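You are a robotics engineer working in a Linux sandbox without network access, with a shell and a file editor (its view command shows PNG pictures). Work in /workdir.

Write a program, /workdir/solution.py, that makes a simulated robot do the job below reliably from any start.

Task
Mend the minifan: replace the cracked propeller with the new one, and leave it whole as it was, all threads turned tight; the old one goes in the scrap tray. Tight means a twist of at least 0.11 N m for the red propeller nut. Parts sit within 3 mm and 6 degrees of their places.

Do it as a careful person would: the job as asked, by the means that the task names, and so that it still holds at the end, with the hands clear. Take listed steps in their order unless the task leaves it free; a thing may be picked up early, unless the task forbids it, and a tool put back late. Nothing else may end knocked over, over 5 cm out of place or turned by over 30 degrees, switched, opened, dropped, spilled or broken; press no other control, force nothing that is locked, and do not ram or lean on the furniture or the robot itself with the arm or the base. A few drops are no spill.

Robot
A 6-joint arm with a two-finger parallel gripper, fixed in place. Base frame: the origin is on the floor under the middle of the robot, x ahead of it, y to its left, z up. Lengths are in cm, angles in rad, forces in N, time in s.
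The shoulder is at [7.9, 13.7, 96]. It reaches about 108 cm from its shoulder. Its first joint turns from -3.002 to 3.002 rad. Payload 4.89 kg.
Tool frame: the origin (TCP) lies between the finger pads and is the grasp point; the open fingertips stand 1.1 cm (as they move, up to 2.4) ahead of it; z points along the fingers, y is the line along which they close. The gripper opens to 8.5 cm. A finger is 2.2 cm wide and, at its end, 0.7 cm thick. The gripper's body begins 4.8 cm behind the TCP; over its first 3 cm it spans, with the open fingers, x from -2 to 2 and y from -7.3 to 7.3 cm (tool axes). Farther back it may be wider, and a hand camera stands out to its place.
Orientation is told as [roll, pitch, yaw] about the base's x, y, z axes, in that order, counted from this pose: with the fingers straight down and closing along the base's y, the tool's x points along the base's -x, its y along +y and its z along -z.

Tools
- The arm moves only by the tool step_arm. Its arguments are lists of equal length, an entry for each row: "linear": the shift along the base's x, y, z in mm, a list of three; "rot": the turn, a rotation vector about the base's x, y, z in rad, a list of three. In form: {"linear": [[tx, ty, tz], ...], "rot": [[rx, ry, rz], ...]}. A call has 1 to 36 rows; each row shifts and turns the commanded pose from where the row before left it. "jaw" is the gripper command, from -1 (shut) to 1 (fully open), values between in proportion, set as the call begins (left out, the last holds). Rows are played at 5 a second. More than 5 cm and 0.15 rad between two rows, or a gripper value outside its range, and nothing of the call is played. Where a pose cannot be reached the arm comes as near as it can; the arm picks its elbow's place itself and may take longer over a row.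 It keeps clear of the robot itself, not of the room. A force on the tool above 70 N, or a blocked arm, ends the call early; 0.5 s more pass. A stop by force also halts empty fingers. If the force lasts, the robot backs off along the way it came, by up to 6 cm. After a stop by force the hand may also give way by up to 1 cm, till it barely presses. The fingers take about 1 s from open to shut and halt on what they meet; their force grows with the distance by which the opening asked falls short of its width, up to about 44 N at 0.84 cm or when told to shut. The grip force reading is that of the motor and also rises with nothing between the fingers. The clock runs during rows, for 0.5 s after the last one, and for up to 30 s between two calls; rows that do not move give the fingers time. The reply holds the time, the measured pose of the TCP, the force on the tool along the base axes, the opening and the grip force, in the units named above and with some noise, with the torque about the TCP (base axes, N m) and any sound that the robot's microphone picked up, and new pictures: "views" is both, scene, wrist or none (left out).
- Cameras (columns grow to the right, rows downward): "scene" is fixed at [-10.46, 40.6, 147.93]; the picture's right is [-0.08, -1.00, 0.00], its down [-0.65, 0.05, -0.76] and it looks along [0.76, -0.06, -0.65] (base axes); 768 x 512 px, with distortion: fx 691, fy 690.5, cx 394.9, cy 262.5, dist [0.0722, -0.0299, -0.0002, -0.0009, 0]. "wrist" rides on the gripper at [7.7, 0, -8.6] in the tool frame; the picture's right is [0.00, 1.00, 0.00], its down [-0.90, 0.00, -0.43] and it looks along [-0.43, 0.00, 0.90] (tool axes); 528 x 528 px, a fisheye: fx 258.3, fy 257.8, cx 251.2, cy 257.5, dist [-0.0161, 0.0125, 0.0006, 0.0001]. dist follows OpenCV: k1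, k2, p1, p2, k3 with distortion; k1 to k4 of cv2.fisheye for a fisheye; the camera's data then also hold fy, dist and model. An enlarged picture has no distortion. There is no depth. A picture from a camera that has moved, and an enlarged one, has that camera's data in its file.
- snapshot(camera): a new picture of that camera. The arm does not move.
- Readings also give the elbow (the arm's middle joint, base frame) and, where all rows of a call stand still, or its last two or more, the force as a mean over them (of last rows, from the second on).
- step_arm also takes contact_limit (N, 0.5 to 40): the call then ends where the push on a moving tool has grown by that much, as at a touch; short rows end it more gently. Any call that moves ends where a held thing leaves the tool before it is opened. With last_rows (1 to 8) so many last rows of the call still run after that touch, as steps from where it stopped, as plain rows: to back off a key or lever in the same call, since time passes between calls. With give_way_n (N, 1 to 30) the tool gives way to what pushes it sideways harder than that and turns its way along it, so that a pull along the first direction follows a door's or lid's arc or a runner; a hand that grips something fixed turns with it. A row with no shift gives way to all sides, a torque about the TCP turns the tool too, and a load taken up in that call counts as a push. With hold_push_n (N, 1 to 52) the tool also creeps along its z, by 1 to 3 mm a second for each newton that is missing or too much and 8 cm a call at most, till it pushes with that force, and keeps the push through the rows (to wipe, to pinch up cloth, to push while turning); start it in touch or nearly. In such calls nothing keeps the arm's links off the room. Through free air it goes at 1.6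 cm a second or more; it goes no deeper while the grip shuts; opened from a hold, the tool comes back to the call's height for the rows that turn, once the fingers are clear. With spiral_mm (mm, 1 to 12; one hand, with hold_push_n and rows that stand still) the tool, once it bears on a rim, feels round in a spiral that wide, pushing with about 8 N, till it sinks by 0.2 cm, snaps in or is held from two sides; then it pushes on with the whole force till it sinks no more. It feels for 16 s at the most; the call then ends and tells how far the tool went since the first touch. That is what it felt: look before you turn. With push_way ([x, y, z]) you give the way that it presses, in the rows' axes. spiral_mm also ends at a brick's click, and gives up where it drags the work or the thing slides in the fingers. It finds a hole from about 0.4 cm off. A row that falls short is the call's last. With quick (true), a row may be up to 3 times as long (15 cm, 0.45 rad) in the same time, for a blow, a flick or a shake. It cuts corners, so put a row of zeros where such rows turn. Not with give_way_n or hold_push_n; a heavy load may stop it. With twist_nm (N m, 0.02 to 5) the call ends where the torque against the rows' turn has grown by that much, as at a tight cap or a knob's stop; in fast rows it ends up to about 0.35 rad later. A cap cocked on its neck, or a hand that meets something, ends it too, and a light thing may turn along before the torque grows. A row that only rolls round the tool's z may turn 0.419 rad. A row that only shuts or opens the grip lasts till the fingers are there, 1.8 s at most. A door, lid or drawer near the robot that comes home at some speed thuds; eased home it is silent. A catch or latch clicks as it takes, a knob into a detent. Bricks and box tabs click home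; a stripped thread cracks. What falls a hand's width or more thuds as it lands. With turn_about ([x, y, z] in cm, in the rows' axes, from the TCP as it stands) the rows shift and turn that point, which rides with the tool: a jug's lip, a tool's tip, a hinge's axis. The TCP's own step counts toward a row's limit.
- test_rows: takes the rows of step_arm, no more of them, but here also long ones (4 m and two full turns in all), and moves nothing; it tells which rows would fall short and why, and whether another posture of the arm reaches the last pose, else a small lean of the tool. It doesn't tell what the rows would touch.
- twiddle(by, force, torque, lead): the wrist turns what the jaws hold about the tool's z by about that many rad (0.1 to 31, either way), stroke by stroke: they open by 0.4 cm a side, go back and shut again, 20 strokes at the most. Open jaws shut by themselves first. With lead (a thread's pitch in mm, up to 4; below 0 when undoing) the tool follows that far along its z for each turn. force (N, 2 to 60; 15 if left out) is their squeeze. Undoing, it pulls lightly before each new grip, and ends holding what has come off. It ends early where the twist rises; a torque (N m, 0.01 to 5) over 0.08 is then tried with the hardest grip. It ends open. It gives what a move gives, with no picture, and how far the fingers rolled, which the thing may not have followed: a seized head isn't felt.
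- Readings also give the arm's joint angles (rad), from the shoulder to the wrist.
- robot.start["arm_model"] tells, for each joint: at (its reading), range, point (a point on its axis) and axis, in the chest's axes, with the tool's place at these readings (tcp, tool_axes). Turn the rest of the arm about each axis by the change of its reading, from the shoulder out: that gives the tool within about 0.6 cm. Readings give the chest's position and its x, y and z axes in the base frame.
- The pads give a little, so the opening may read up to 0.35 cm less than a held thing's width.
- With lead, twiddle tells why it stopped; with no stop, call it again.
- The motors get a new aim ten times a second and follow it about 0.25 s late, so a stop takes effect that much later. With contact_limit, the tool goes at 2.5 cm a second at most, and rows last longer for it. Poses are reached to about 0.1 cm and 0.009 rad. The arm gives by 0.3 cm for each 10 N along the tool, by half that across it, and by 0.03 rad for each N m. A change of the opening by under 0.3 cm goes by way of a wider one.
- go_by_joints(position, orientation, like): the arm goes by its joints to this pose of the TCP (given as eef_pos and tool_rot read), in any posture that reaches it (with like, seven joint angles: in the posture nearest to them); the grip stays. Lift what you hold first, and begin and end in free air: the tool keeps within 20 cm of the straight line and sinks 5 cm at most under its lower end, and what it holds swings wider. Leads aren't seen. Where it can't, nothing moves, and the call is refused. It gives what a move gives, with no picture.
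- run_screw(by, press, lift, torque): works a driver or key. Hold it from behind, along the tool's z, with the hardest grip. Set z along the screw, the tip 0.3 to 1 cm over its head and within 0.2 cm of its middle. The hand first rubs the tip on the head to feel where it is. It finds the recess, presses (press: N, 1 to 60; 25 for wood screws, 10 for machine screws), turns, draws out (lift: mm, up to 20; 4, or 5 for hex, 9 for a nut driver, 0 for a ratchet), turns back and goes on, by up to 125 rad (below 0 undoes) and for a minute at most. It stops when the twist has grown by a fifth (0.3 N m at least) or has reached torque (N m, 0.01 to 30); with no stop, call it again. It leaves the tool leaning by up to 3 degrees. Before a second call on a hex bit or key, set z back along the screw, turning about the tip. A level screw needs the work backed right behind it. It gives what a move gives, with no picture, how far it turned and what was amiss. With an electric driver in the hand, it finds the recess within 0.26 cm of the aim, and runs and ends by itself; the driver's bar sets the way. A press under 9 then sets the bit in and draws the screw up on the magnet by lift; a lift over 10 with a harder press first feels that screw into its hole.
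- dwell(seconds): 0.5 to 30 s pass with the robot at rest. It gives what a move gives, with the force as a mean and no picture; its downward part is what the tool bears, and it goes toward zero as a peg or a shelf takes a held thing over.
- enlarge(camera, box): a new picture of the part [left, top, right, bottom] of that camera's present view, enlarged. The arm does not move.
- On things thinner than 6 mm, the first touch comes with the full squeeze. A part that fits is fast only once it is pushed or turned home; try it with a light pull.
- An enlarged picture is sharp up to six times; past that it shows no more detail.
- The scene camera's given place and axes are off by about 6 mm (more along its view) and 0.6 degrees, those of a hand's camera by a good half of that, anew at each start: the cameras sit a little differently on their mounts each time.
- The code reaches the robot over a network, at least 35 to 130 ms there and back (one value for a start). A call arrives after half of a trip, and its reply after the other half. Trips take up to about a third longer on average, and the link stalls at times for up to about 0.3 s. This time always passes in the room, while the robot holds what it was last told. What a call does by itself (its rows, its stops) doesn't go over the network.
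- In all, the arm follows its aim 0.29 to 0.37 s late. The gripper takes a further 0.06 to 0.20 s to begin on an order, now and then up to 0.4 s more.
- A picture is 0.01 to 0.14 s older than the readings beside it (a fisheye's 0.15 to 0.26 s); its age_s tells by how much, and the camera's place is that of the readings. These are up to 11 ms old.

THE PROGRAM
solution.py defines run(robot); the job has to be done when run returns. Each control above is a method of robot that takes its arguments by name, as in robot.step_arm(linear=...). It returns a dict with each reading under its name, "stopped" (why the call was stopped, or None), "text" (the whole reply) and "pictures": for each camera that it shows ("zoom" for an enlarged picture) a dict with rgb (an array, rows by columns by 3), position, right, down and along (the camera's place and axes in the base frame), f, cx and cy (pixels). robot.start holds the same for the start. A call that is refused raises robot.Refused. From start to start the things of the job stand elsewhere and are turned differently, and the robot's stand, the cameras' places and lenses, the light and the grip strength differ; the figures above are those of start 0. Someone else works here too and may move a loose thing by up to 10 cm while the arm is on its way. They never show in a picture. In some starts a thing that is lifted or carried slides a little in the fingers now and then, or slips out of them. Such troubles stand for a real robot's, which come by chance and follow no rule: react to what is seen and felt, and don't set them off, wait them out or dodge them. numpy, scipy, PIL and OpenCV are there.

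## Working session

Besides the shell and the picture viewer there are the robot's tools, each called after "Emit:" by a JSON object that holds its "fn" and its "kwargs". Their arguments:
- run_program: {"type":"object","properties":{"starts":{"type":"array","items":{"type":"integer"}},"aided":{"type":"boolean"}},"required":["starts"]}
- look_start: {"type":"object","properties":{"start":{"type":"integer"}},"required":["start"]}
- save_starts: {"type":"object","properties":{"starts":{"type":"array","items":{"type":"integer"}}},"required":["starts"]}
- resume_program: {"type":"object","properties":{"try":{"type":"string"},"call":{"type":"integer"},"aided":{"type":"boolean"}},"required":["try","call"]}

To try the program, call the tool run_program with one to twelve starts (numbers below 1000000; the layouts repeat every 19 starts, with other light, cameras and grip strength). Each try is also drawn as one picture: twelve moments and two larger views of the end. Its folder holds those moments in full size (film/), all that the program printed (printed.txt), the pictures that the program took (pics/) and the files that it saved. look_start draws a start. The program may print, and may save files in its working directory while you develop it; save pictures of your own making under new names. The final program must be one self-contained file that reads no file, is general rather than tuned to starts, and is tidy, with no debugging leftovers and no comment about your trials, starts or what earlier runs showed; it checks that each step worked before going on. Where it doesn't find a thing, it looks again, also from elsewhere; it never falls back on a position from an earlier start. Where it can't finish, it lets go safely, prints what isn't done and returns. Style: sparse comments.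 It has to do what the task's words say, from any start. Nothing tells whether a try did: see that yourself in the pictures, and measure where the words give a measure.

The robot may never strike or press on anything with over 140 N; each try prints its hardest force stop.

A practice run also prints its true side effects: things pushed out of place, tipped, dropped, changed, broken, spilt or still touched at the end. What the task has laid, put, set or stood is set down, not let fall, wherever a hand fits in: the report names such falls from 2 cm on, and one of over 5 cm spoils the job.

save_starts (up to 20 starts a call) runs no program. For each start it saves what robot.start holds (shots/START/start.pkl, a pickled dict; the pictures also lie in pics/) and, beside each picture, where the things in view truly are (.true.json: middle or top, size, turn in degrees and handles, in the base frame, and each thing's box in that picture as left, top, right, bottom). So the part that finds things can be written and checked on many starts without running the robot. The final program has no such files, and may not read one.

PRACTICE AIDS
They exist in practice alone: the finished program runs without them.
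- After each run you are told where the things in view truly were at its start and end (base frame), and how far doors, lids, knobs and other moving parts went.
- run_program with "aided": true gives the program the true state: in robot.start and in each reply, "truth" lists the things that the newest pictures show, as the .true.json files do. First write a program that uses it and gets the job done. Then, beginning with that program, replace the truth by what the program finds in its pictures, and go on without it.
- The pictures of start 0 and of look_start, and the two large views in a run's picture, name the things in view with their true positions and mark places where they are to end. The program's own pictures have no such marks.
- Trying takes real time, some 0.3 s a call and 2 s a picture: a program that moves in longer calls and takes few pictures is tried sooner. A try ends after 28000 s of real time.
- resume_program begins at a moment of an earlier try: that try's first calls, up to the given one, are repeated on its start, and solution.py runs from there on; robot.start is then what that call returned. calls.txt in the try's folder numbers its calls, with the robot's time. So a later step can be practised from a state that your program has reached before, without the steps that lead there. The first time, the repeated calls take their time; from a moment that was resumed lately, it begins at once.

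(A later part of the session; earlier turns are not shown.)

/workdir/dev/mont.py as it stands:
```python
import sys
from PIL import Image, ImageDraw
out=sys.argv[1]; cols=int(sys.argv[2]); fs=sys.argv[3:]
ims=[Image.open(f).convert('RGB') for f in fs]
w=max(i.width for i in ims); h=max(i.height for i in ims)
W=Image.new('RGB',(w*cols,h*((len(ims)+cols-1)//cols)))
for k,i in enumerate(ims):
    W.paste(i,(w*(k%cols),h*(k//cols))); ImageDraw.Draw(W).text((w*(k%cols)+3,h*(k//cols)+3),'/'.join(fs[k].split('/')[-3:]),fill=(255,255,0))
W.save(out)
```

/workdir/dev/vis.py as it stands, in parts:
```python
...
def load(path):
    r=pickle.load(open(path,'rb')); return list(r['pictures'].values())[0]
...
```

```bash
cd /workdir; cat > dev/lg.py <<'EOF'
import sys,re
for l in open(sys.argv[1]):
    l=l.rstrip()
    if l.startswith('PIC'):
        l=re.sub(r"\('scrap tra'.*?\), ?",'',l).replace("'","").replace(', ',',')
    else:
        l=l.replace(', ',',').replace("the force on the tool changed by as much as was asked; the commanded po",'F').replace("'mean force: ",'m').replace("'stops so far: 1,the hardest at 70 N'",'')
    print(l[:230])
EOF
python3 dev/lg.py runs/010_start1/printed.txt | sed -n '38,125p'
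```

```text
go 37.9 [33.85,85.77,79.03] [0.003,0.002,0.787] F [-0.5,-0.5,-1.6] T [-0.02,0.06,-0.02] w 4.41 g 32.4  []
go 40.1 [33.76,85.88,78.34] [-0.005,-0.002,0.791] F [-0.6,-1.0,0.0] T [0.04,-0.01,0.0] w 4.41 g 32.9 stopped in row 8: Fs []
jaw 41.4 [33.76,85.88,78.34] [0.003,-0.005,0.791] F [-0.7,-0.2,0.9] T [0.01,-0.04,0.03] w 6.46 g 0.1  [m[-0.09,-0.1,0.27]']
go 42.9 [33.75,85.91,83.19] [0.002,0.0,0.784] F [0.7,0.1,0.7] T [0.0,-0.04,0.0] w 6.46 g 0.1  []
PIC 16 ov [(new prope,[62.0,52.0,74.1],116.0,0),(red prope,[51.3,71.1,84.1],-45.0,0),(small wir,[33.7,85.8,75.1],-44.0,0),(cracked p,[51.2,70.7,81.9],-45.0,0),(desk mini,[51.3,71.1,78.4],-45.0,0)]
go 44.3 [33.73,85.95,92.0] [0.004,-0.005,0.784] F [0.0,-0.6,0.0] T [-0.02,-0.02,0.03] w 6.46 g 0.0  ['out of reach,approached as far as the arm can: row 3 (row 3: joint 3 at its end (1 is at the shoulder); short by 1.0 cm and 0.0 
go 46.3 [51.45,70.88,93.12] [0.002,0.0,0.784] F [0.0,-0.6,0.2] T [0.01,0.01,-0.05] w 6.46 g 0.0  []
go 47.5 [55.51,75.35,92.29] [-0.001,-0.002,0.784] F [-1.1,-0.3,0.3] T [-0.01,-0.01,-0.02] w 6.46 g 0.1  ['out of reach,approached as far as the arm can: row 2 (row 2: joint 3 at its end (1 is at the shoulder); short by 1.5 cm and 
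PIC 17 top_red [(new prope,[62.0,52.0,74.1],116.0,0),(red prope,[51.3,71.1,84.1],-45.0,0),(small wir,[33.7,85.8,75.1],-44.0,0),(cracked p,[51.2,70.7,81.9],-45.0,0),(desk mini,[51.3,71.1,78.4],-45.0,0)]
go 49.2 [51.38,71.06,89.4] [-0.001,-0.002,0.784] F [0.4,-0.2,-0.8] T [0.0,0.01,-0.01] w 4.19 g 0.0  [m[0.04,-0.16,-0.56]']
PIC 18 pre_red [(new prope,[62.0,52.0,74.1],116.0,0),(red prope,[51.3,71.1,84.1],-45.0,0),(small wir,[33.7,85.8,75.1],-44.0,0),(cracked p,[51.2,70.7,81.9],-45.0,0),(desk mini,[51.3,71.1,78.4],-45.0,0)]
go 51.5 [51.21,71.03,85.78] [-0.002,0.0,0.792] F [0.9,0.3,0.5] T [0.02,0.0,0.0] w 4.19 g 0.0  []
go 52.6 [51.31,71.15,85.78] [-0.002,0.0,0.784] F [-0.6,-0.7,0.1] T [0.0,-0.01,0.03] w 4.19 g 0.0  []
jaw 54.1 [51.33,71.12,85.79] [-0.002,0.0,0.784] F [1.1,-0.8,1.0] T [-0.01,-0.02,0.01] w 2.6 g 32.7  [m[0.6,-0.83,0.19]']
jaw 55.5 [51.27,71.23,85.8] [0.002,0.004,0.784] F [0.3,0.8,0.6] T [0.01,-0.01,-0.02] w 4.2 g 0.0  [m[0.32,-0.35,-0.01]']
spin 57.6 [51.29,71.32,86.06] [-0.005,-0.004,-1.96] F [0.5,0.1,0.5] T [0.03,0.02,0.04] w 4.2 g 0.1  []
jaw 59.1 [51.35,71.29,86.07] [-0.004,-0.004,-1.96] F [2.1,-0.8,0.5] T [-0.03,-0.04,0.0] w 2.56 g 32.5  [m[1.31,-0.15,-0.09]']
spin 61.5 [51.28,71.3,86.07] [-0.005,-0.004,-1.557] F [-1.2,-0.9,2.1] T [-0.04,0.03,-0.06] w 2.56 g 32.8  []
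spin 64.8 [51.27,71.49,86.17] [0.0,-0.002,-2.632] F [0.0,5.4,0.8] T [0.08,0.01,-0.02] w 2.56 g 32.7  []
pull 66.3 [51.23,71.49,86.15] [0.003,-0.001,-2.63] F [0.6,3.6,-0.5] T [-0.06,-0.01,0.01] w 2.56 g 32.7 stopped in row 4: Fs []
back 67.2 [51.22,71.51,86.14] [0.003,0.0,-2.63] F [0.4,3.4,0.1] T [0.03,-0.05,-0.01] w 2.56 g 33.2  []
jaw 69.4 [51.21,71.52,86.14] [0.003,-0.002,-2.627] F [0.1,-0.3,0.9] T [0.0,0.0,-0.04] w 4.16 g 0.1  [m[-0.05,0.14,-0.08]']
spin 73.1 [51.35,71.32,86.21] [0.0,-0.01,-1.96] F [-1.0,0.0,-0.5] T [0.04,0.02,0.01] w 4.16 g 0.2  []
jaw 74.7 [51.11,71.46,86.29] [-0.003,-0.009,-1.96] F [-5.4,1.0,1.9] T [-0.01,0.12,0.0] w 2.61 g 32.7  [m[-4.07,0.95,0.84]']
spin 78.2 [51.13,71.34,86.36] [0.005,-0.014,-2.648] F [-4.8,-2.7,1.4] T [0.06,0.11,-0.03] w 2.61 g 32.6  []
pull 79.5 [51.12,71.32,86.35] [0.002,-0.01,-2.648] F [0.7,-2.0,-1.0] T [0.1,0.11,0.0] w 2.61 g 32.9 stopped in row 4: Fs []
back 80.6 [51.13,71.32,86.35] [0.0,-0.012,-2.646] F [-3.1,-2.5,0.1] T [0.16,0.18,-0.03] w 2.61 g 33.1  []
jaw 81.9 [51.26,71.26,86.37] [0.009,-0.005,-2.648] F [0.0,0.4,-0.1] T [-0.01,-0.02,-0.02] w 4.18 g 0.1  [m[-0.73,-0.4,0.02]']
spin 85.5 [51.28,71.27,86.39] [0.0,-0.016,-1.951] F [1.1,0.5,0.2] T [-0.03,0.0,-0.01] w 4.21 g 0.0  []
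jaw 86.8 [51.14,71.34,86.41] [-0.002,-0.014,-1.95] F [-3.5,1.6,0.4] T [0.02,0.03,0.04] w 2.56 g 33.1  [m[-2.07,0.48,0.65]']
spin 90.4 [51.17,71.27,86.47] [0.012,-0.012,-2.637] F [-2.1,-2.0,-0.5] T [0.0,0.0,-0.07] w 2.56 g 32.6  []
pull 91.8 [51.18,71.27,86.48] [0.011,-0.012,-2.635] F [-3.7,-2.1,-0.7] T [0.02,0.06,-0.03] w 2.56 g 33.1 stopped in row 4: Fs []
back 92.7 [51.19,71.27,86.48] [0.007,-0.012,-2.635] F [-3.7,-1.4,-0.4] T [0.08,0.1,0.04] w 2.56 g 32.9  []
jaw 94.5 [51.19,71.26,86.47] [0.005,-0.012,-2.636] F [-0.1,-0.1,0.1] T [0.0,0.0,-0.01] w 4.22 g 0.1  [m[-0.59,-0.12,-0.29]']
spin 98.2 [51.31,71.29,86.45] [0.0,-0.01,-1.951] F [-0.2,-0.3,-0.4] T [0.0,-0.02,0.01] w 4.22 g 0.0  []
jaw 99.5 [51.22,71.33,86.5] [-0.002,-0.009,-1.951] F [-2.7,1.0,1.0] T [-0.02,0.04,-0.01] w 2.58 g 32.7  [m[-2.15,0.45,0.51]']
spin 103.1 [51.27,71.32,86.59] [0.011,-0.012,-2.63] F [-3.5,-0.5,-0.1] T [-0.02,0.04,-0.05] w 2.56 g 32.7  []
pull 104.2 [51.27,71.31,86.59] [0.011,-0.011,-2.63] F [-0.7,0.7,-0.4] T [-0.01,0.04,0.02] w 2.56 g 33.0 stopped in row 3: Fs []
back 105.1 [51.27,71.31,86.59] [0.011,-0.011,-2.63] F [-0.2,3.5,0.0] T [0.01,-0.04,-0.01] w 2.56 g 33.1  [m[-0.47,1.96,-0.46]']
jaw 106.5 [51.38,71.23,86.57] [0.01,-0.009,-2.63] F [0.0,1.1,0.2] T [-0.01,0.01,-0.04] w 4.18 g 0.0  [m[-0.25,0.59,-0.13]']
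spin 110.2 [51.27,71.28,86.56] [0.0,-0.014,-1.958] F [-0.2,-0.8,0.7] T [0.0,-0.02,0.03] w 4.18 g 0.1  []
jaw 111.5 [51.22,71.32,86.61] [-0.002,-0.014,-1.957] F [-2.6,0.4,0.8] T [0.04,0.05,0.04] w 2.59 g 32.9  [m[-1.16,0.6,0.47]']
spin 115.1 [51.24,71.29,86.68] [0.012,-0.01,-2.634] F [-0.4,-0.7,-0.2] T [-0.01,0.05,-0.02] w 2.59 g 32.7  []
pull 116.3 [51.24,71.29,86.68] [0.012,-0.01,-2.635] F [-0.1,-0.4,-1.9] T [0.0,0.0,0.0] w 2.59 g 33.0 stopped in row 3: Fs []
back 117.3 [51.24,71.29,86.68] [0.012,-0.01,-2.635] F [-0.2,-0.4,0.2] T [-0.01,-0.01,0.03] w 2.59 g 33.0  [m[-0.19,-0.25,-0.33]']
jaw 118.6 [51.24,71.29,86.69] [0.012,-0.01,-2.635] F [0.3,0.6,-0.8] T [0.0,0.02,0.0] w 4.21 g 0.1  [m[-0.05,0.14,0.17]']
spin 122.2 [51.25,71.3,86.65] [0.002,-0.016,-1.958] F [-0.2,0.7,0.0] T [0.01,0.0,-0.03] w 4.21 g 0.1  []
jaw 123.7 [51.22,71.32,86.68] [0.002,-0.016,-1.958] F [-1.6,-0.1,-0.2] T [0.02,0.04,0.0] w 2.61 g 32.2  [m[-0.93,0.41,0.25]']
spin 127.2 [51.31,71.29,86.75] [0.012,-0.016,-2.632] F [0.0,-2.3,-3.3] T [0.0,0.0,-0.07] w 2.58 g 32.5  []
pull 128.4 [51.31,71.28,86.75] [0.01,-0.016,-2.632] F [-0.5,-0.9,-1.6] T [0.01,0.02,-0.02] w 2.58 g 32.7 stopped in row 3: Fs []
back 129.3 [51.31,71.28,86.75] [0.01,-0.016,-2.632] F [-0.4,-0.3,-0.6] T [0.01,0.01,0.01] w 2.58 g 33.0  [m[-0.37,-0.47,-0.58]']
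jaw 130.7 [51.31,71.28,86.75] [0.01,-0.016,-2.641] F [-0.6,0.0,0.5] T [0.01,-0.01,-0.02] w 4.25 g 0.1  [m[-0.08,-0.23,0.03]']
spin 134.2 [51.36,71.29,86.75] [-0.007,-0.017,-1.951] F [-1.0,-1.6,-0.2] T [0.0,0.0,0.0] w 4.27 g 0.1  []
jaw 135.7 [51.29,71.32,86.76] [-0.003,-0.014,-1.953] F [-2.1,1.1,0.1] T [0.02,0.08,-0.01] w 2.57 g 33.0  [m[-1.35,0.45,0.19]']
spin 139.3 [51.37,71.31,86.88] [0.009,-0.016,-2.63] F [-0.1,0.4,-0.5] T [-0.02,0.0,0.01] w 2.57 g 32.6  []
pull 141.6 [51.34,71.32,87.34] [0.009,-0.016,-2.632] F [-0.1,0.3,0.4] T [0.0,-0.02,-0.01] w 2.57 g 32.6  [m[0.1,0.31,0.0]']
go 142.5 [51.33,71.31,88.95] [0.009,-0.016,-2.632] F [-0.3,-0.2,-1.0] T [0.05,0.01,-0.02] w 2.57 g 32.4  []
spin 144.9 [51.32,71.29,88.9] [-0.005,0.016,0.85] F [-0.2,0.3,-1.1] T [-0.04,-0.01,0.02] w 2.57 g 32.5  []
go 145.8 [51.31,71.3,88.91] [-0.005,0.016,0.85] F [-0.1,0.2,-0.4] T [0.0,-0.01,0.03] w 2.57 g 32.5  [m[-0.11,0.06,-0.09]']
PIC 19 held_a_red [(new prope,[62.0,52.0,74.1],116.0,0),(red prope,[51.4,71.3,86.8],-120.0,1),(small wir,[33.7,85.8,75.1],-44.0,0),(cracked p,[51.2,70.9,81.9],-46.0,0),(desk mini,[51.2,71.3,78.4],-46.0,0)]
HELD red propeller nut [ 0.09  0.   -1.21] -120.0 1
go 146.8 [51.33,71.31,88.47] [-0.005,0.018,0.85] F [-0.1,0.6,-0.4] T [-0.01,0.0,0.01] w 2.57 g 33.0  []
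go 148.4 [36.29,71.93,88.39] [-0.004,0.0,0.78] F [0.1,0.3,-0.2] T [0.01,0.0,0.0] w 2.57 g 32.8  []
go 149.3 [36.32,71.93,88.4] [-0.004,0.0,0.78] F [-0.9,0.1,-0.7] T [-0.06,-0.03,0.0] w 2.57 g 32.8  [m[-0.06,-0.12,-0.19]']
PIC 20 held_b_red [(new prope,[62.0,52.0,74.1],116.0,0),(red prope,[36.4,72.0,86.2],-124.0,1),(small wir,[33.7,85.8,75.1],-44.0,0),(cracked p,[51.2,70.9,81.9],-46.0,0),(desk mini,[51.2,71.3,78.4],-46.0,0)]
HELD red propeller nut [ 0.08  0.07 -1.2 ] -124.0 1
go 150.7 [36.4,72.06,76.92] [-0.004,0.0,0.78] F [0.3,-0.2,-0.7] T [-0.05,-0.01,0.0] w 2.57 g 32.9  []
go 152.9 [36.37,71.85,76.0] [-0.004,0.0,0.78] F [0.1,0.4,0.8] T [0.0,0.0,-0.01] w 2.57 g 32.9 stopped in row 8: Fs []
jaw 154.2 [36.39,71.76,75.99] [-0.004,0.0,0.78] F [0.0,0.1,0.1] T [-0.03,0.01,-0.03] w 4.21 g 0.0  [m[0.07,-0.16,0.02]']
go 155.3 [36.41,71.65,80.97] [-0.004,0.0,0.78] F [0.7,0.1,0.1] T [0.01,-0.01,0.01] w 4.21 g 0.1  []
jaw 157.1 [36.4,71.67,81.02] [-0.004,0.0,0.78] F [-0.3,0.3,0.0] T [-0.03,0.0,0.01] w 8.51 g 0.0  [m[-0.04,-0.01,0.26]']
go 158.8 [36.41,71.56,99.9] [-0.004,-0.002,0.78] F [0.4,0.1,-0.2] T [-0.02,-0.02,-0.02] w 8.51 g 0.1  []
go 161.7 [67.22,46.68,101.98] [0.003,0.0,0.782] F [0.3,-0.1,-0.6] T [-0.03,-0.01,0.0] w 8.51 g 0.1  [m[0.51,-0.3,0.28]']
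PIC 21 trayview [(new prope,[62.0,52.0,74.1],116.0,0),(red prope,[36.4,71.9,73.8],-124.0,0),(small wir,[33.7,85.8,75.1],-44.0,0),(cracked p,[51.2,70.9,81.9],-46.0,0),(desk mini,[51.2,71.3,78.4],-46.0,0)]
PIC 22 ov [(new prope,[62.0,52.0,74.1],116.0,0),(red prope,[36.4,71.9,73.8],-124.0,0),(small wir,[33.7,85.8,75.1],-44.0,0),(cracked p,[51.2,70.9,81.9],-46.0,0),(desk mini,[51.2,71.3,78.4],-46.0,0)]
go 162.8 [67.21,46.69,101.98] [0.003,0.0,0.782] F [0.1,-0.8,-0.1] T [0.03,0.02,-0.01] w 8.51 g 0.0  [m[0.06,-0.24,0.27]']
go 165.0 [51.43,71.2,92.91] [0.0,0.004,0.791] F [-0.3,0.2,0.8] T [-0.02,0.01,-0.02] w 8.51 g 0.0  []
go 166.2 [55.66,75.68,90.93] [0.002,-0.003,0.784] F [0.1,-0.1,-0.3] T [0.01,-0.02,0.0] w 8.51 g 0.0  ['out of reach,approached as far as the arm can: row 2 (row 2: joint 3 at its end (1 is at the shoulder); short by 1.6 cm and 0.0
PIC 23 top_cracked [(new prope,[62.0,52.0,74.1],116.0,0),(red prope,[36.4,71.9,73.8],-124.0,0),(small wir,[33.7,85.8,75.1],-44.0,0),(cracked p,[51.2,70.9,81.9],-46.0,0),(desk mini,[51.2,71.3,78.4],-46.0,0)]
go 168.0 [51.3,71.15,88.04] [0.002,-0.003,0.784] F [0.0,0.7,-0.2] T [0.03,-0.01,0.0] w 4.81 g 0.1  [m[-0.12,-0.19,-0.47]']
PIC 24 pre_cracked [(new prope,[62.0,52.0,74.1],116.0,0),(red prope,[36.4,71.9,73.8],-124.0,0),(small wir,[33.7,85.8,75.1],-44.0,0),(cracked p,[51.2,70.9,81.9],-46.0,0),(desk mini,[51.2,71.3,78.4],-46.0,0)]
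go 170.2 [51.27,71.31,84.69] [-0.005,0.002,0.783] F [0.7,0.5,0.1] T [0.03,0.04,-0.01] w 4.81 g 0.0  []
go 171.4 [51.3,71.18,84.52] [0.002,-0.001,0.792] F [-0.1,0.7,-0.1] T [0.02,0.03,-0.01] w 4.81 g 0.0  []
go 172.5 [51.26,71.31,84.53] [0.002,-0.002,0.784] F [-0.5,0.0,0.8] T [0.04,-0.03,0.02] w 4.81 g 0.1  []
jaw 173.8 [51.26,71.3,84.54] [0.002,-0.002,0.784] F [0.5,-1.3,0.0] T [0.0,-0.02,0.0] w 3.38 g 32.7  [m[0.16,-0.03,-0.01]']
go 176.0 [51.32,71.28,87.87] [0.002,-0.002,0.784] F [-0.4,-0.4,-0.3] T [0.03,0.03,0.0] w 3.38 g 33.3  []
go 176.9 [51.32,71.28,87.86] [0.002,-0.002,0.784] F [0.7,0.1,-1.3] T [0.0,0.0,-0.01] w 3.38 g 32.2  [m[0.02,-0.07,-0.04]']
PIC 25 held_a_cracked [(new prope,[62.0,52.0,74.1],116.0,0),(red prope,[36.4,71.9,73.8],-124.0,0),(small wir,[33.7,85.8,75.1],-44.0,0),(cracked p,[51.2,70.9,85.3],-46.0,0),(desk mini,[51.2,71.3,78.4],-46.0,0)]
```

```bash
cd /workdir; python3 dev/lg.py runs/010_start1/printed.txt | sed -n '145,345p' | sed 's/(small wir[^)]*),//; s/(cracked p[^)]*),//' | grep -v '^jaw.*g 0\.[0-9]\|pre_\|top_\| ov ' | cut -c1-170 | awk 'NR<=20 || NR>=62' | head -110
```

```text
go 196.2 [67.36,57.07,82.71] [-0.002,0.007,0.785] F [-0.7,-0.2,0.0] T [0.02,-0.01,0.01] w 4.8 g 0.0  [m[0.71,0.37,-0.41]']
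go 197.8 [61.83,51.73,80.32] [0.002,-0.006,0.785] F [-0.3,-0.5,-0.3] T [0.01,-0.03,0.01] w 4.8 g 0.0  [m[-0.73,-0.13,-0.25]']
go 200.1 [61.79,51.62,76.64] [-0.005,0.002,0.785] F [0.5,0.7,0.1] T [-0.05,0.01,0.01] w 4.8 g 0.0  []
go 201.3 [61.74,51.71,76.77] [0.002,-0.004,0.785] F [-0.2,0.4,-0.5] T [0.02,0.0,0.01] w 4.8 g 0.1  []
go 202.5 [61.86,51.72,76.65] [0.007,0.003,0.786] F [-0.2,0.5,0.4] T [0.03,0.01,0.02] w 4.8 g 0.1  []
jaw 204.7 [61.84,51.75,76.71] [0.003,0.005,0.786] F [0.0,-1.1,2.3] T [-0.01,-0.01,0.01] w 3.33 g 32.4  [m[-0.21,-0.21,1.57]']
go 205.6 [61.84,51.75,76.71] [0.003,0.005,0.786] F [-0.4,-0.2,2.5] T [0.02,0.05,-0.03] w 3.33 g 31.7  [m[-0.36,-0.22,2.3]']
PIC 34 held_a_new [(new prope,[62.0,52.0,74.1],116.0,0),(red prope,[36.4,71.9,73.8],-124.0,0),(desk mini,[51.2,71.3,78.4],-46.0,0)]
HELD new propeller [-0.03 -0.08 -1.41] 116.0 0
go 207.8 [62.06,51.8,89.45] [0.0,0.002,0.785] F [-0.4,0.7,0.0] T [0.0,0.0,0.03] w 0.0 g 26.6 stopped in row 3: the held thing left the tool; the commanded pose is now the
go 208.7 [62.06,51.8,89.45] [0.0,0.002,0.785] F [-0.1,0.4,0.7] T [0.01,0.01,0.0] w 0.0 g 26.7  [m[0.04,0.0,-0.11]']
PIC 35 held_b_new [(new prope,[62.1,52.3,74.1],129.0,0),(red prope,[36.4,71.9,73.8],-124.0,0),(desk mini,[51.2,71.3,78.4],-46.0,0)]
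HELD new propeller [ -0.07   0.14 -14.15] 129.0 0
LOST new propeller
PIC 36 lost [(new prope,[62.1,52.3,74.1],129.0,0),(red prope,[36.4,71.9,73.8],-124.0,0),(desk mini,[51.2,71.3,78.4],-46.0,0)]
go 212.8 [62.07,51.81,96.94] [0.0,0.002,0.785] F [-0.5,-0.3,0.0] T [0.01,-0.01,0.02] w 8.5 g 0.1  [m[-0.32,-0.16,0.44]']
PIC 37 lost [(new prope,[62.1,52.3,74.1],129.0,0),(red prope,[36.4,71.9,73.8],-124.0,0),(desk mini,[51.2,71.3,78.4],-46.0,0)]
go 214.0 [62.07,51.81,96.94] [0.0,0.0,0.785] F [-0.4,0.0,0.1] T [0.01,-0.01,-0.01] w 8.5 g 0.0  [m[-0.12,-0.37,-0.04]']
go 215.0 [61.96,51.78,93.01] [0.001,0.002,0.785] F [0.6,-0.2,-0.7] T [0.07,0.01,0.01] w 8.5 g 0.1  []
go 216.7 [67.32,57.7,82.66] [0.001,0.002,0.785] F [-0.1,0.0,-0.1] T [0.02,0.03,-0.02] w 8.5 g 0.1  [m[0.47,0.51,-0.5]']
HELD new propeller [ 0.02  0.05 -1.43] 121.0 0
go 259.6 [51.04,71.17,90.55] [-0.002,0.005,0.784] F [-0.2,-0.7,-0.7] T [0.0,-0.01,0.01] w 4.81 g 0.1  []
go 260.9 [55.58,75.67,91.2] [0.003,-0.003,0.783] F [-0.1,0.1,-0.5] T [0.0,0.02,-0.01] w 4.81 g 0.0  ['out of reach,approached as far as the arm can: row 2 (row 2: joint 3
PIC 54 newseated [(new prope,[51.4,71.6,81.9],121.0,0),(red prope,[36.4,71.9,73.8],-124.0,0),(desk mini,[51.2,71.3,78.4],-46.0,0)]
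PIC 55 newseatedw [(new prope,[51.4,71.6,81.9],121.0,0),(red prope,[36.4,71.9,73.8],-124.0,0),(desk mini,[51.2,71.3,78.4],-46.0,0)]
go 262.1 [55.49,75.55,92.04] [0.005,-0.005,0.783] F [0.0,0.9,-0.8] T [-0.04,0.02,0.0] w 4.81 g 0.2  ['out of reach,approached as far as the arm can: row 1 (row 1: joint 3
go 263.9 [36.53,71.7,93.06] [-0.003,-0.005,0.793] F [-1.3,0.0,0.5] T [0.04,-0.02,-0.02] w 4.81 g 0.0  []
go 265.7 [41.48,77.62,82.66] [-0.009,0.0,0.782] F [-6.0,-1.0,9.2] T [-0.14,-0.27,-0.1] w 5.1 g 0.0  [m[-10.57,-3.45,16.54]']
go 267.3 [36.44,72.29,80.67] [-0.042,-0.026,0.789] F [-9.6,5.3,34.7] T [-1.02,-1.59,0.11] w 4.18 g 0.4  [m[-9.38,6.29,34.64]']
go 268.1 [36.51,72.31,80.47] [-0.052,-0.026,0.789] F [-1.1,-0.4,0.4] T [0.01,-0.02,-0.01] w 4.18 g 0.1 stopped in row 1: Fs []
go 269.4 [36.37,71.87,75.74] [0.009,-0.002,0.787] F [0.4,-0.4,-0.1] T [0.04,0.02,0.02] w 4.18 g 0.0  []
jaw 270.8 [36.36,71.87,75.75] [0.009,-0.004,0.787] F [-0.3,0.8,0.2] T [-0.03,-0.01,0.0] w 2.56 g 32.2  [m[0.2,0.06,-0.05]']
go 271.7 [36.36,71.87,75.75] [0.009,-0.004,0.787] F [0.6,0.3,0.0] T [0.0,0.0,0.04] w 2.56 g 32.4  [m[-0.23,0.28,0.34]']
PIC 59 held_a_red [(new prope,[48.8,74.4,81.9],149.0,0),(red prope,[36.4,71.9,73.9],-124.0,0),(desk mini,[48.8,74.0,78.4],-22.0,0)]
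HELD red propeller nut [ 0.04  0.03 -0.95] -124.0 0
go 273.1 [36.59,72.06,88.95] [0.009,-0.002,0.787] F [0.1,0.0,0.1] T [0.03,-0.02,-0.03] w 2.56 g 32.5  []
go 274.4 [48.05,73.14,89.27] [0.002,0.002,0.779] F [-0.6,-0.2,-0.3] T [-0.01,0.0,-0.02] w 2.56 g 33.1  []
go 275.4 [48.02,73.15,89.17] [0.002,0.002,0.779] F [0.4,0.9,0.6] T [-0.01,0.0,0.01] w 2.56 g 32.9  [m[-0.15,0.11,-0.08]']
PIC 60 held_b_red [(new prope,[48.8,74.4,81.9],149.0,0),(red prope,[48.1,73.2,87.3],-124.0,0),(desk mini,[48.8,74.0,78.4],-22.0,0)]
HELD red propeller nut [ 0.08  0.05 -0.97] -124.0 0
spin 277.8 [47.98,73.16,89.07] [-0.002,-0.005,-2.594] F [-0.1,0.4,-0.2] T [0.04,0.01,0.02] w 2.56 g 32.9  []
go 278.7 [47.97,73.16,89.09] [-0.002,-0.005,-2.595] F [-1.0,0.1,-0.7] T [0.03,-0.01,0.03] w 2.56 g 32.6  [m[-0.13,-0.04,-0.04]']
PIC 61 held_c_red [(new prope,[48.8,74.4,81.9],149.0,0),(red prope,[47.9,73.1,87.2],42.0,0),(desk mini,[48.8,74.0,78.4],-22.0,0)]
HELD red propeller nut [-0.07 -0.06 -0.99] 42.0 0
go 279.9 [49.0,74.01,87.33] [0.002,0.004,-2.586] F [-0.6,0.2,-0.3] T [0.02,0.02,-0.01] w 2.56 g 32.6  []
go 281.2 [48.89,74.08,87.42] [0.002,0.003,-2.595] F [1.0,-0.2,0.6] T [-0.05,-0.01,0.03] w 2.56 g 32.8  []
go 283.6 [48.84,74.14,86.72] [0.002,0.005,-2.595] F [1.6,-1.3,-0.6] T [-0.04,-0.03,-0.01] w 2.56 g 33.3 stopped in row 9: Fs []
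go 284.5 [48.83,74.13,86.75] [0.002,0.003,-2.595] F [1.5,-0.2,0.4] T [0.04,-0.04,0.0] w 2.56 g 32.9  [m[1.5,-0.76,0.1]']
PIC 62 held_d_red [(new prope,[48.8,74.5,81.9],149.0,0),(red prope,[48.8,74.1,84.8],43.0,1),(desk mini,[48.8,74.1,78.4],-22.0,0)]
HELD red propeller nut [-0.03 -0.03 -0.95] 43.0 1
spin 288.1 [48.83,74.13,86.59] [-0.003,-0.002,-1.918] F [3.2,1.5,0.1] T [0.03,0.12,0.02] w 2.56 g 32.5  []
spin 293.2 [48.72,74.12,86.61] [-0.004,-0.002,-2.588] F [-0.3,-0.4,-0.7] T [-0.04,-0.05,0.0] w 4.25 g 0.0  []
jaw 294.8 [48.81,74.07,86.58] [-0.004,-0.002,-2.588] F [1.3,-2.8,2.7] T [-0.06,0.02,0.0] w 2.54 g 32.6  [m[0.51,-2.0,1.11]']
spin 298.3 [48.8,74.03,86.5] [0.002,-0.003,-1.913] F [-0.6,-2.7,1.3] T [-0.01,0.0,-0.02] w 2.54 g 32.5  []
spin 303.4 [48.7,74.07,86.45] [-0.004,-0.004,-2.592] F [0.1,0.1,0.6] T [0.01,0.03,-0.02] w 4.16 g 0.0  []
jaw 304.9 [48.77,74.04,86.46] [-0.002,-0.004,-2.593] F [1.6,-2.8,-0.2] T [-0.03,0.0,-0.02] w 2.59 g 33.1  [m[0.72,-1.28,0.16]']
spin 308.4 [48.8,74.01,86.36] [0.0,0.002,-1.909] F [-0.1,-3.9,2.2] T [0.04,0.0,0.01] w 2.59 g 32.8  []
spin 313.7 [48.76,74.06,86.28] [-0.004,0.0,-2.594] F [-0.6,0.4,0.0] T [0.02,-0.01,0.01] w 4.2 g 0.1  []
jaw 315.2 [48.8,74.05,86.29] [-0.002,0.002,-2.595] F [0.9,-1.3,1.9] T [0.03,-0.01,-0.02] w 2.53 g 32.5  [m[0.66,-0.64,0.41]']
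spin 318.9 [48.8,74.05,86.2] [-0.004,0.0,-1.915] F [-0.6,-0.3,2.2] T [-0.02,0.01,0.02] w 2.53 g 32.9  []
spin 323.9 [48.76,74.14,86.1] [-0.004,-0.004,-2.592] F [0.1,-0.4,0.0] T [0.01,0.01,-0.01] w 4.16 g 0.2  []
jaw 325.5 [48.8,74.06,86.12] [0.0,-0.004,-2.592] F [1.5,-2.1,0.7] T [-0.04,-0.03,-0.04] w 2.57 g 33.1  [m[0.72,-1.25,0.25]']
spin 329.0 [48.81,74.06,86.04] [-0.004,0.003,-1.91] F [-0.1,0.3,-0.2] T [-0.01,-0.02,0.06] w 2.57 g 32.9  []
spin 334.1 [48.84,74.13,86.02] [-0.005,-0.005,-2.593] F [-0.1,-0.3,0.7] T [0.01,0.0,0.01] w 4.24 g 0.0  []
jaw 335.6 [48.86,74.1,86.03] [-0.004,-0.005,-2.592] F [0.7,-2.0,0.3] T [-0.09,0.02,-0.01] w 2.59 g 32.0  [m[0.42,-1.17,0.13]']
spin 344.2 [48.77,74.11,85.94] [-0.005,0.003,-1.911] F [-0.3,3.0,0.1] T [0.02,-0.07,0.05] w 2.59 g 33.0  []
spin 350.0 [48.81,74.13,86.06] [-0.01,-0.005,-2.594] F [-0.1,0.6,0.2] T [0.0,-0.01,-0.01] w 4.19 g 0.1  []
jaw 351.5 [48.74,74.08,86.07] [-0.01,-0.005,-2.595] F [0.2,-0.4,0.3] T [-0.02,-0.03,0.0] w 2.58 g 32.5  [m[-0.08,-0.42,0.22]']
spin 359.3 [48.74,74.08,85.94] [-0.005,0.002,-1.913] F [-0.2,-0.6,-0.1] T [0.01,-0.04,0.04] w 2.55 g 32.9  []
spin 364.2 [48.72,74.08,85.99] [-0.007,-0.004,-2.595] F [0.3,0.0,0.6] T [-0.03,-0.03,0.02] w 4.2 g 0.0  []
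jaw 365.7 [48.73,74.1,86.01] [-0.007,-0.004,-2.595] F [-0.3,1.7,0.6] T [0.03,0.03,0.02] w 2.56 g 33.0  [m[-0.09,0.54,0.14]']
spin 368.3 [48.73,74.13,85.99] [-0.004,-0.007,2.334] F [0.2,0.5,0.3] T [0.03,0.07,-0.1] w 2.56 g 32.8 stopped in row 11: the torque grew by the amount asked; the commande
PIC 63 stop [(new prope,[48.7,74.5,81.9],148.0,0),(red prope,[48.7,74.1,84.1],-121.0,0),(desk mini,[48.7,74.1,78.4],-22.0,0)]
spin 369.6 [48.73,74.13,85.99] [-0.004,-0.007,2.327] F [0.5,-0.5,0.4] T [0.02,-0.03,0.13] w 2.56 g 32.6  []
spin 370.7 [48.73,74.13,85.99] [-0.004,-0.008,2.304] F [0.7,1.1,0.0] T [0.01,-0.02,0.16] w 2.56 g 32.8  []
spin 371.8 [48.73,74.13,85.98] [-0.003,-0.009,2.278] F [0.4,-0.4,-0.4] T [-0.03,0.03,0.17] w 2.56 g 32.9  []
spin 372.9 [48.73,74.13,85.98] [-0.003,-0.007,2.253] F [0.7,-0.2,0.2] T [-0.01,-0.01,0.16] w 2.56 g 32.7  []
spin 374.1 [48.73,74.13,85.98] [-0.003,-0.007,2.227] F [-0.7,0.0,0.1] T [-0.01,-0.06,0.2] w 2.56 g 32.8  []
spin 375.2 [48.73,74.13,85.98] [-0.004,-0.007,2.206] F [0.2,0.0,0.3] T [-0.04,-0.01,0.18] w 2.56 g 32.9  []
spin 376.4 [48.73,74.13,85.98] [-0.003,-0.007,2.177] F [0.2,0.5,0.5] T [0.01,-0.03,0.18] w 2.56 g 32.7  []
spin 377.5 [48.73,74.13,85.98] [-0.003,-0.007,2.156] F [0.3,0.0,0.3] T [0.01,-0.03,0.26] w 2.56 g 32.6  []
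go 380.0 [48.75,74.02,91.96] [-0.005,-0.007,2.147] F [0.6,-0.2,0.2] T [0.01,-0.01,0.0] w 4.24 g 0.1  []
spin 381.5 [48.71,74.13,91.97] [0.003,-0.005,0.887] F [-0.2,-0.5,-0.8] T [0.03,0.0,-0.03] w 4.24 g 0.0  []
go 382.6 [48.68,74.14,93.04] [0.003,-0.005,0.89] F [-0.7,-0.2,-0.2] T [-0.02,0.02,-0.01] w 4.24 g 0.1  []
go 384.6 [33.68,85.74,92.99] [0.004,-0.007,0.787] F [-0.1,-0.3,-0.3] T [0.02,0.02,0.0] w 4.24 g 0.1  []
go 385.6 [33.76,85.75,92.81] [0.002,-0.005,0.787] F [-0.5,0.1,-0.9] T [0.0,0.02,-0.04] w 4.24 g 0.0  ['out of reach,approached as far as the arm can: row 1 (row 1: joint 
go 387.4 [33.8,85.83,81.77] [0.002,-0.002,0.787] F [0.1,-0.3,-0.4] T [-0.01,0.02,0.03] w 6.56 g 0.1  [m[0.14,0.48,-0.69]']
go 389.6 [33.61,85.86,78.33] [0.002,-0.002,0.787] F [0.5,-0.1,-0.2] T [-0.04,-0.02,0.0] w 6.56 g 0.0  []
go 390.8 [33.61,85.74,78.33] [0.002,-0.002,0.787] F [0.2,-0.4,-0.7] T [-0.01,0.02,0.01] w 6.56 g 0.0  []
go 391.9 [33.72,85.76,78.26] [-0.007,0.004,0.779] F [-0.1,-0.2,-0.7] T [-0.01,0.01,-0.01] w 6.56 g 0.1  []
jaw 394.1 [33.71,85.76,78.26] [-0.005,0.003,0.779] F [-0.2,-0.6,0.8] T [0.02,0.07,0.07] w 4.39 g 32.5  [m[-0.23,-0.22,0.4]']
go 395.1 [33.71,85.76,78.26] [-0.005,0.003,0.779] F [0.9,0.7,0.1] T [0.02,-0.03,0.01] w 4.39 g 31.9  [m[-0.1,-0.27,0.14]']
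PIC 67 held_a_small [(new prope,[48.7,74.5,81.9],148.0,0),(red prope,[48.7,74.1,84.1],-131.0,0),(desk mini,[48.7,74.1,78.4],-22.0,0)]
HELD small wire guard [-0.01  0.04 -0.96] -44.0 0
go 396.5 [33.65,85.68,91.47] [-0.005,0.003,0.779] F [-0.3,-0.6,-0.7] T [0.01,0.0,0.0] w 4.39 g 32.4  []
go 397.8 [39.73,83.77,91.56] [0.002,-0.002,0.778] F [0.1,-0.3,-0.8] T [-0.03,-0.02,0.02] w 4.39 g 31.9  ['out of reach,approached as far as the arm can: row 2 (row 2: joi
go 398.8 [39.72,83.77,91.53] [0.002,-0.002,0.778] F [-0.5,-0.4,-0.5] T [-0.01,0.01,-0.03] w 4.39 g 32.6  [m[-0.05,-0.22,-0.6]']
PIC 68 held_b_small [(new prope,[48.7,74.5,81.9],148.0,0),(red prope,[48.7,74.1,84.1],-131.0,0),(desk mini,[48.7,74.1,78.4],-22.0,0)]
HELD small wire guard [-0.02  0.03 -0.83] -44.0 0
PIC 69 fan_held [(new prope,[48.7,74.5,81.9],148.0,0),(red prope,[48.7,74.1,84.1],-131.0,0),(desk mini,[48.7,74.1,78.4],-22.0,0)]
go 400.4 [48.75,74.13,91.24] [0.002,0.0,0.778] F [0.3,-1.0,-0.6] T [0.02,0.01,0.02] w 4.39 g 32.2  []
go 401.5 [48.65,74.16,89.84] [0.0,0.0,0.787] F [-0.2,-0.7,-1.1] T [0.0,0.03,-0.04] w 4.39 g 32.8  []
go 402.6 [48.69,73.99,89.82] [0.0,0.0,0.787] F [-0.5,0.1,-0.8] T [0.0,0.01,0.01] w 4.39 g 32.3  []
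go 403.8 [48.84,74.0,89.82] [0.0,0.0,0.787] F [0.3,0.0,0.0] T [0.01,-0.01,-0.01] w 4.39 g 32.2  []
go 404.9 [48.72,74.18,89.75] [0.0,0.0,0.787] F [0.2,0.3,-1.4] T [0.0,-0.03,0.0] w 4.39 g 32.1  []
PIC 70 guard_aim [(new prope,[48.7,74.5,81.9],148.0,0),(red prope,[48.7,74.1,84.1],-131.0,0),(desk mini,[48.7,74.1,78.4],-22.0,0)]
go 409.2 [48.71,74.11,88.16] [-0.003,-0.002,0.787] F [-0.3,-0.3,0.8] T [-0.06,-0.11,0.02] w 4.39 g 32.6 stopped in row 17: F ['heard: snap']
PIC 71 guard_seated [(new prope,[48.7,74.5,81.9],148.0,0),(red prope,[48.7,74.1,84.1],-131.0,0),(desk mini,[48.7,74.1,78.4],-22.0,0)]
go 412.1 [48.69,74.08,98.14] [-0.003,-0.002,0.787] F [0.2,-0.2,0.6] T [-0.01,0.02,-0.05] w 6.52 g 0.1  []
PIC 72 end [(new prope,[48.7,74.5,81.9],148.0,0),(red prope,[48.7,74.1,84.1],-131.0,0),(desk mini,[48.7,74.1,78.4],-22.0,0)]
```

```bash
cd /workdir; python3 dev/lg.py runs/010_start2/printed.txt | grep -n 'PIC' | sed 's/(small wir[^)]*),//; s/(cracked p[^)]*),//; s/(red[^)]*),//' | cut -c1-120 | awk '{k=$4; if (k!=p) print; p=k}'; grep -n -B6 -A2 -m1 '70 N' runs/010_start2/printed.txt | cut -c1-330
```

```text
1:PIC 1 start [(new prope,[67.7,43.3,74.1],141.0,0),(scrap tra,[84.5,35.0,73.3],-45.0,None)]
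175-go 216.3 [63.71, 69.42, 91.51] [0.0, -0.002, 0.784] F [0.3, 0.2, 0.6] T [0.02, 0.02, -0.01] w 4.88 g 0.2  ['mean force: [-0.44, -0.11, 0.51]']
176-PIC 40 newseated [('new prope', [58.3, 64.5, 81.9], 146.0, 0), ('red prope', [43.4, 64.8, 73.8], -119.0, 0), ('small wir', [40.5, 79.0, 75.1], -45.0, 0), ('cracked p', [84.3, 34.7, 74.5], -43.0, 0), ('scrap tra', [84.5, 35.0, 74.0], -45.0, 0), ('desk mini', [58.3, 64.1, 78.4], -42.0, 0)]
177-PIC 41 newseatedw [('new prope', [58.3, 64.5, 81.9], 146.0, 0), ('red prope', [43.4, 64.8, 73.8], -119.0, 0), ('small wir', [40.5, 79.0, 75.1], -45.0, 0), ('cracked p', [84.3, 34.7, 74.5], -43.0, 0), ('scrap tra', [84.5, 35.0, 74.0], -45.0, 0), ('desk mini', [58.3, 64.1, 78.4], -42.0, 0)]
178-PIC 42 ov [('new prope', [58.3, 64.5, 81.9], 146.0, 0), ('red prope', [43.4, 64.8, 73.8], -119.0, 0), ('small wir', [40.5, 79.0, 75.1], -45.0, 0), ('cracked p', [84.3, 34.7, 74.5], -43.0, 0), ('scrap tra', [84.5, 35.0, 74.0], -45.0, 0), ('desk mini', [58.3, 64.1, 78.4], -42.0, 0)]
179-go 217.5 [63.71, 69.41, 91.5] [0.0, -0.002, 0.784] F [-0.2, 0.9, -0.7] T [0.03, -0.03, 0.01] w 4.88 g 0.0  ['out of reach, approached as far as the arm can: row 1 (row 1: joint 3 at its end (1 is at the shoulder); short by 1.5 cm and 0.0 rad)']
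180-go 220.2 [43.42, 65.14, 92.58] [0.0, 0.0, 0.784] F [-0.1, -1.1, -0.8] T [0.0, 0.02, 0.01] w 4.88 g 0.1  []
181:go 221.6 [47.65, 69.16, 84.31] [-0.003, 0.011, 0.782] F [-2.7, 0.4, 1.9] T [-0.06, -0.03, -0.01] w 4.83 g 0.1 stopped in row 5: the force on the tool passed its limit at 70 N (the readings are from af ['mean force: [-17.61, -7.07, 27.74]', 'stops so far: 1, the hardest at 70 N']
182-PIC 43 top_red [('new prope', [58.3, 64.5, 81.9], 146.0, 0), ('red prope', [43.4, 64.8, 73.8], -119.0, 0), ('small wir', [40.5, 79.0, 75.1], -45.0, 0), ('cracked p', [84.3, 34.7, 74.5], -43.0, 0), ('scrap tra', [84.5, 35.0, 73.3], -45.0, None), ('desk mini', [58.3, 64.1, 78.4], -42.0, 0)]
183-go 223.2 [43.41, 64.64, 78.79] [0.004, 0.002, 0.787] F [-0.7, -1.1, 0.0] T [0.0, -0.01, 0.03] w 4.27 g 0.1  ['mean force: [-0.11, -0.17, -0.82]', 'stops so far: 1, the hardest at 70 N']
```

```bash
cd /workdir; python3 dev/lg.py runs/010_start1/printed.txt | sed -n '165,206p' | sed 's/(small wir[^)]*),//; s/(cracked p[^)]*),//; s/(red[^)]*),//' | grep -v 'pre_\|top_\| ov ' | cut -c1-150; python3 dev/lg.py runs/010_start2/printed.txt | grep -B4 -A3 'held_a_new' | cut -c1-150; cd runs/010_start1; python3 - <<'EOF'
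import pickle,glob,numpy as np
from PIL import Image
for f in sorted(glob.glob('*.pkl')):
    r=pickle.load(open(f,'rb'))
    for k,p in r['pictures'].items(): Image.fromarray(p['rgb']).save('/tmp/p_'+f[:-4]+'.png')
print(r.keys())
EOF
python3 /workdir/dev/mont.py /tmp/a.png 4 /tmp/p_002* /tmp/p_032* /tmp/p_033* /tmp/p_034* /tmp/p_04[0-9]*held_a* /tmp/p_04[0-9]*held_b* | head; ls /tmp/p_*  | sed 's/.tmp.p_//; s/.png//' | tr '\n' ' '
```

```text
go 214.0 [62.07,51.81,96.94] [0.0,0.0,0.785] F [-0.4,0.0,0.1] T [0.01,-0.01,-0.01] w 8.5 g 0.0  [m[-0.12,-0.37,-0.04]']
go 215.0 [61.96,51.78,93.01] [0.001,0.002,0.785] F [0.6,-0.2,-0.7] T [0.07,0.01,0.01] w 8.5 g 0.1  []
go 216.7 [67.32,57.7,82.66] [0.001,0.002,0.785] F [-0.1,0.0,-0.1] T [0.02,0.03,-0.02] w 8.5 g 0.1  [m[0.47,0.51,-0.5]']
go 218.4 [62.2,51.86,80.32] [0.001,0.0,0.785] F [-1.3,-0.3,1.0] T [0.05,0.0,-0.02] w 4.8 g 0.1  [m[-0.19,-0.58,-0.64]']
go 220.7 [61.95,52.01,76.86] [-0.004,-0.005,0.786] F [-1.0,0.2,0.0] T [0.03,-0.01,0.0] w 4.8 g 0.0  []
go 221.8 [61.98,51.91,76.67] [0.002,0.002,0.786] F [-0.9,-0.1,-0.5] T [0.02,0.0,-0.01] w 4.8 g 0.1  []
jaw 223.3 [61.97,51.92,76.71] [0.002,0.002,0.786] F [0.0,-0.2,1.9] T [-0.01,0.05,0.01] w 3.36 g 33.1  [m[0.03,-0.41,0.59]']
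go 224.3 [61.97,51.92,76.71] [0.002,0.002,0.786] F [0.0,0.4,1.0] T [0.01,0.0,0.02] w 3.36 g 32.7  [m[0.24,-0.5,0.61]']
PIC 41 held_a_new [(new prope,[62.1,52.3,74.1],128.0,0),(desk mini,[51.2,71.3,78.4],-46.0,0)]
HELD new propeller [ 0.02  0.02 -1.41] 128.0 0
go 225.7 [61.97,51.71,89.45] [0.002,0.0,0.786] F [0.1,0.1,0.6] T [-0.02,0.0,0.02] w 0.01 g 1.0  ['heard: thud']
go 226.4 [61.98,51.75,89.45] [0.002,0.002,0.786] F [-0.3,0.4,0.5] T [0.02,0.01,0.0] w 0.01 g 24.5 stopped in row 1: the held thing left the tool; the 
PIC 42 held_b_new [(new prope,[62.2,52.0,74.1],122.0,0),(desk mini,[51.2,71.3,78.4],-46.0,0)]
HELD new propeller [  0.07  -0.09 -14.15] 122.0 0
LOST new propeller
PIC 43 lost [(new prope,[62.2,52.0,74.1],122.0,0),(desk mini,[51.2,71.3,78.4],-46.0,0)]
jaw 228.8 [61.98,51.76,89.45] [0.002,0.002,0.786] F [-0.5,0.3,0.0] T [-0.01,0.0,0.0] w 8.51 g 0.0  [m[0.06,0.06,0.0]']
go 230.5 [61.97,51.73,96.92] [0.002,0.002,0.786] F [-0.3,-1.0,0.4] T [0.01,0.01,-0.02] w 8.51 g 0.0  [m[-0.29,-0.16,0.18]']
PIC 44 lost [(new prope,[62.2,52.0,74.1],122.0,0),(desk mini,[51.2,71.3,78.4],-46.0,0)]
go 231.6 [61.97,51.74,96.92] [0.002,0.002,0.786] F [-0.1,0.8,0.4] T [-0.01,-0.05,-0.02] w 8.51 g 0.0  [m[0.28,0.12,-0.01]']
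go 232.5 [61.97,51.76,93.06] [0.002,0.002,0.786] F [-0.4,-0.4,-0.4] T [0.03,0.0,0.02] w 8.51 g 0.1  []
go 234.3 [67.48,56.84,82.79] [-0.002,-0.003,0.785] F [-0.7,0.9,0.2] T [-0.01,-0.04,0.01] w 8.51 g 0.0  [m[0.52,0.4,-0.05]']
go 235.9 [62.02,51.43,80.13] [-0.004,-0.005,0.785] F [-0.2,-1.3,0.3] T [-0.01,0.02,-0.01] w 4.86 g 0.0  [m[-0.26,-0.42,-0.52]']
go 238.1 [62.1,51.84,76.63] [0.002,0.003,0.786] F [0.1,0.4,0.5] T [0.01,-0.01,0.02] w 4.86 g 0.1  []
go 239.2 [62.0,51.74,76.66] [0.002,0.003,0.786] F [0.6,0.4,0.1] T [0.02,-0.02,0.0] w 4.86 g 0.0  []
go 240.4 [62.18,51.66,76.62] [0.002,0.003,0.786] F [0.4,-0.7,0.1] T [-0.01,0.01,0.01] w 4.86 g 0.1  []
go 241.5 [62.01,51.74,76.75] [-0.004,-0.003,0.785] F [-0.2,0.2,-0.1] T [0.06,-0.04,-0.02] w 4.86 g 0.1  []
go 242.7 [62.01,51.74,76.74] [-0.002,-0.003,0.785] F [-1.0,-0.6,0.4] T [-0.03,-0.01,0.01] w 4.86 g 0.0  []
jaw 244.2 [62.04,51.68,76.75] [0.002,0.002,0.786] F [-0.1,-0.3,0.4] T [-0.01,0.04,-0.03] w 3.28 g 32.7  [m[0.26,-0.01,0.25]']
go 245.1 [62.04,51.68,76.75] [0.002,0.002,0.786] F [-1.0,0.3,-0.2] T [0.02,0.0,-0.01] w 3.28 g 33.4  [m[0.18,0.13,-0.27]']
PIC 48 held_a_new [(new prope,[62.2,52.0,74.1],122.0,0),(desk mini,[51.2,71.3,78.4],-46.0,0)]
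HELD new propeller [ 0.01 -0.02 -1.45] 122.0 0
go 246.6 [62.01,51.76,89.52] [0.002,0.004,0.786] F [-0.3,0.5,-0.8] T [0.0,-0.01,-0.03] w 3.28 g 32.9  []
go 248.6 [56.74,75.54,89.56] [0.002,-0.009,0.784] F [1.1,0.0,-0.8] T [-0.01,0.03,0.0] w 3.28 g 32.1  ['out of reach,approached as far as the arm can: 
go 249.5 [56.77,75.53,89.65] [0.0,-0.011,0.784] F [0.3,0.2,0.3] T [-0.02,0.01,0.01] w 3.28 g 32.5  [m[0.39,-0.07,-0.16]']
PIC 49 held_b_new [(new prope,[56.9,75.9,87.0],121.0,1),(desk mini,[51.2,71.3,78.4],-46.0,0)]
go 197.1 [67.73,43.03,76.72] [0.0,0.001,0.784] F [0.6,0.5,0.0] T [0.0,0.01,0.03] w 4.78 g 0.0  []
go 198.1 [67.67,42.89,76.83] [0.0,0.001,0.784] F [-0.5,0.1,-0.5] T [-0.03,-0.03,-0.01] w 4.78 g 0.1  []
jaw 199.4 [67.66,42.89,76.84] [0.0,0.001,0.784] F [0.0,-0.7,0.5] T [0.0,0.0,-0.01] w 3.36 g 25.4  [m[-0.02,-0.31,0.07]']
go 200.3 [67.66,42.89,76.84] [0.0,0.001,0.784] F [0.0,-0.1,-0.3] T [0.02,0.02,-0.01] w 3.36 g 25.6  [m[-0.18,-0.21,0.18]']
PIC 34 held_a_new [(new prope,[67.7,43.3,74.1],141.0,0),(red prope,[43.4,64.8,73.8],-119.0,0),(small wir,[40.5,79.0,75.1],-45.0,0),(cracked p,[84.3,34
HELD new propeller [ 0.01  0.03 -1.54] 141.0 0
go 201.7 [67.56,43.07,89.67] [-0.002,-0.002,0.784] F [0.1,-0.4,-0.2] T [0.03,-0.01,0.0] w 3.36 g 25.4  []
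go 203.8 [63.88,69.83,88.93] [-0.002,-0.002,0.784] F [0.4,0.0,0.1] T [0.03,0.01,-0.03] w 3.36 g 26.1  []
dict_keys(['stopped', 'text', 'taken', 'truth', 'pictures'])
001_start 002_overview 003_cal 004_cal 005_cal 006_cal 007_cal 008_cal 009_cal 010_cal 011_ov 012_top_small 013_pre_small 014_held_a_small 015_held_b_small 016_ov 017_top_red 018_pre_red 019_held_a_red 020_held_b_red 021_trayview 022_ov 023_top_cracked 024_pre_cracked 025_held_a_cracked 026_held_b_cracked 027_overtray 028_afterdrop 029_shaft 030_shaftwide 031_ov 032_top_new 033_pre_new 034_held_a_new 035_held_b_new 036_lost 037_lost 038_ov 039_top_new 040_pre_new 041_held_a_new 042_held_b_new 043_lost 044_lost 045_ov 046_top_new 047_pre_new 048_held_a_new 049_held_b_new 050_shaft_held 051_shaft_heldw 052_aim 053_held_c_new 054_newseated 055_newseatedw 056_ov 057_top_red 058_pre_red 059_held_a_red 060_held_b_red 061_held_c_red 062_held_d_red 063_stop 064_ov 065_top_small 066_pre_small 067_held_a_small 068_held_b_small 069_fan_held 070_guard_aim 071_guard_seated 072_end 
```

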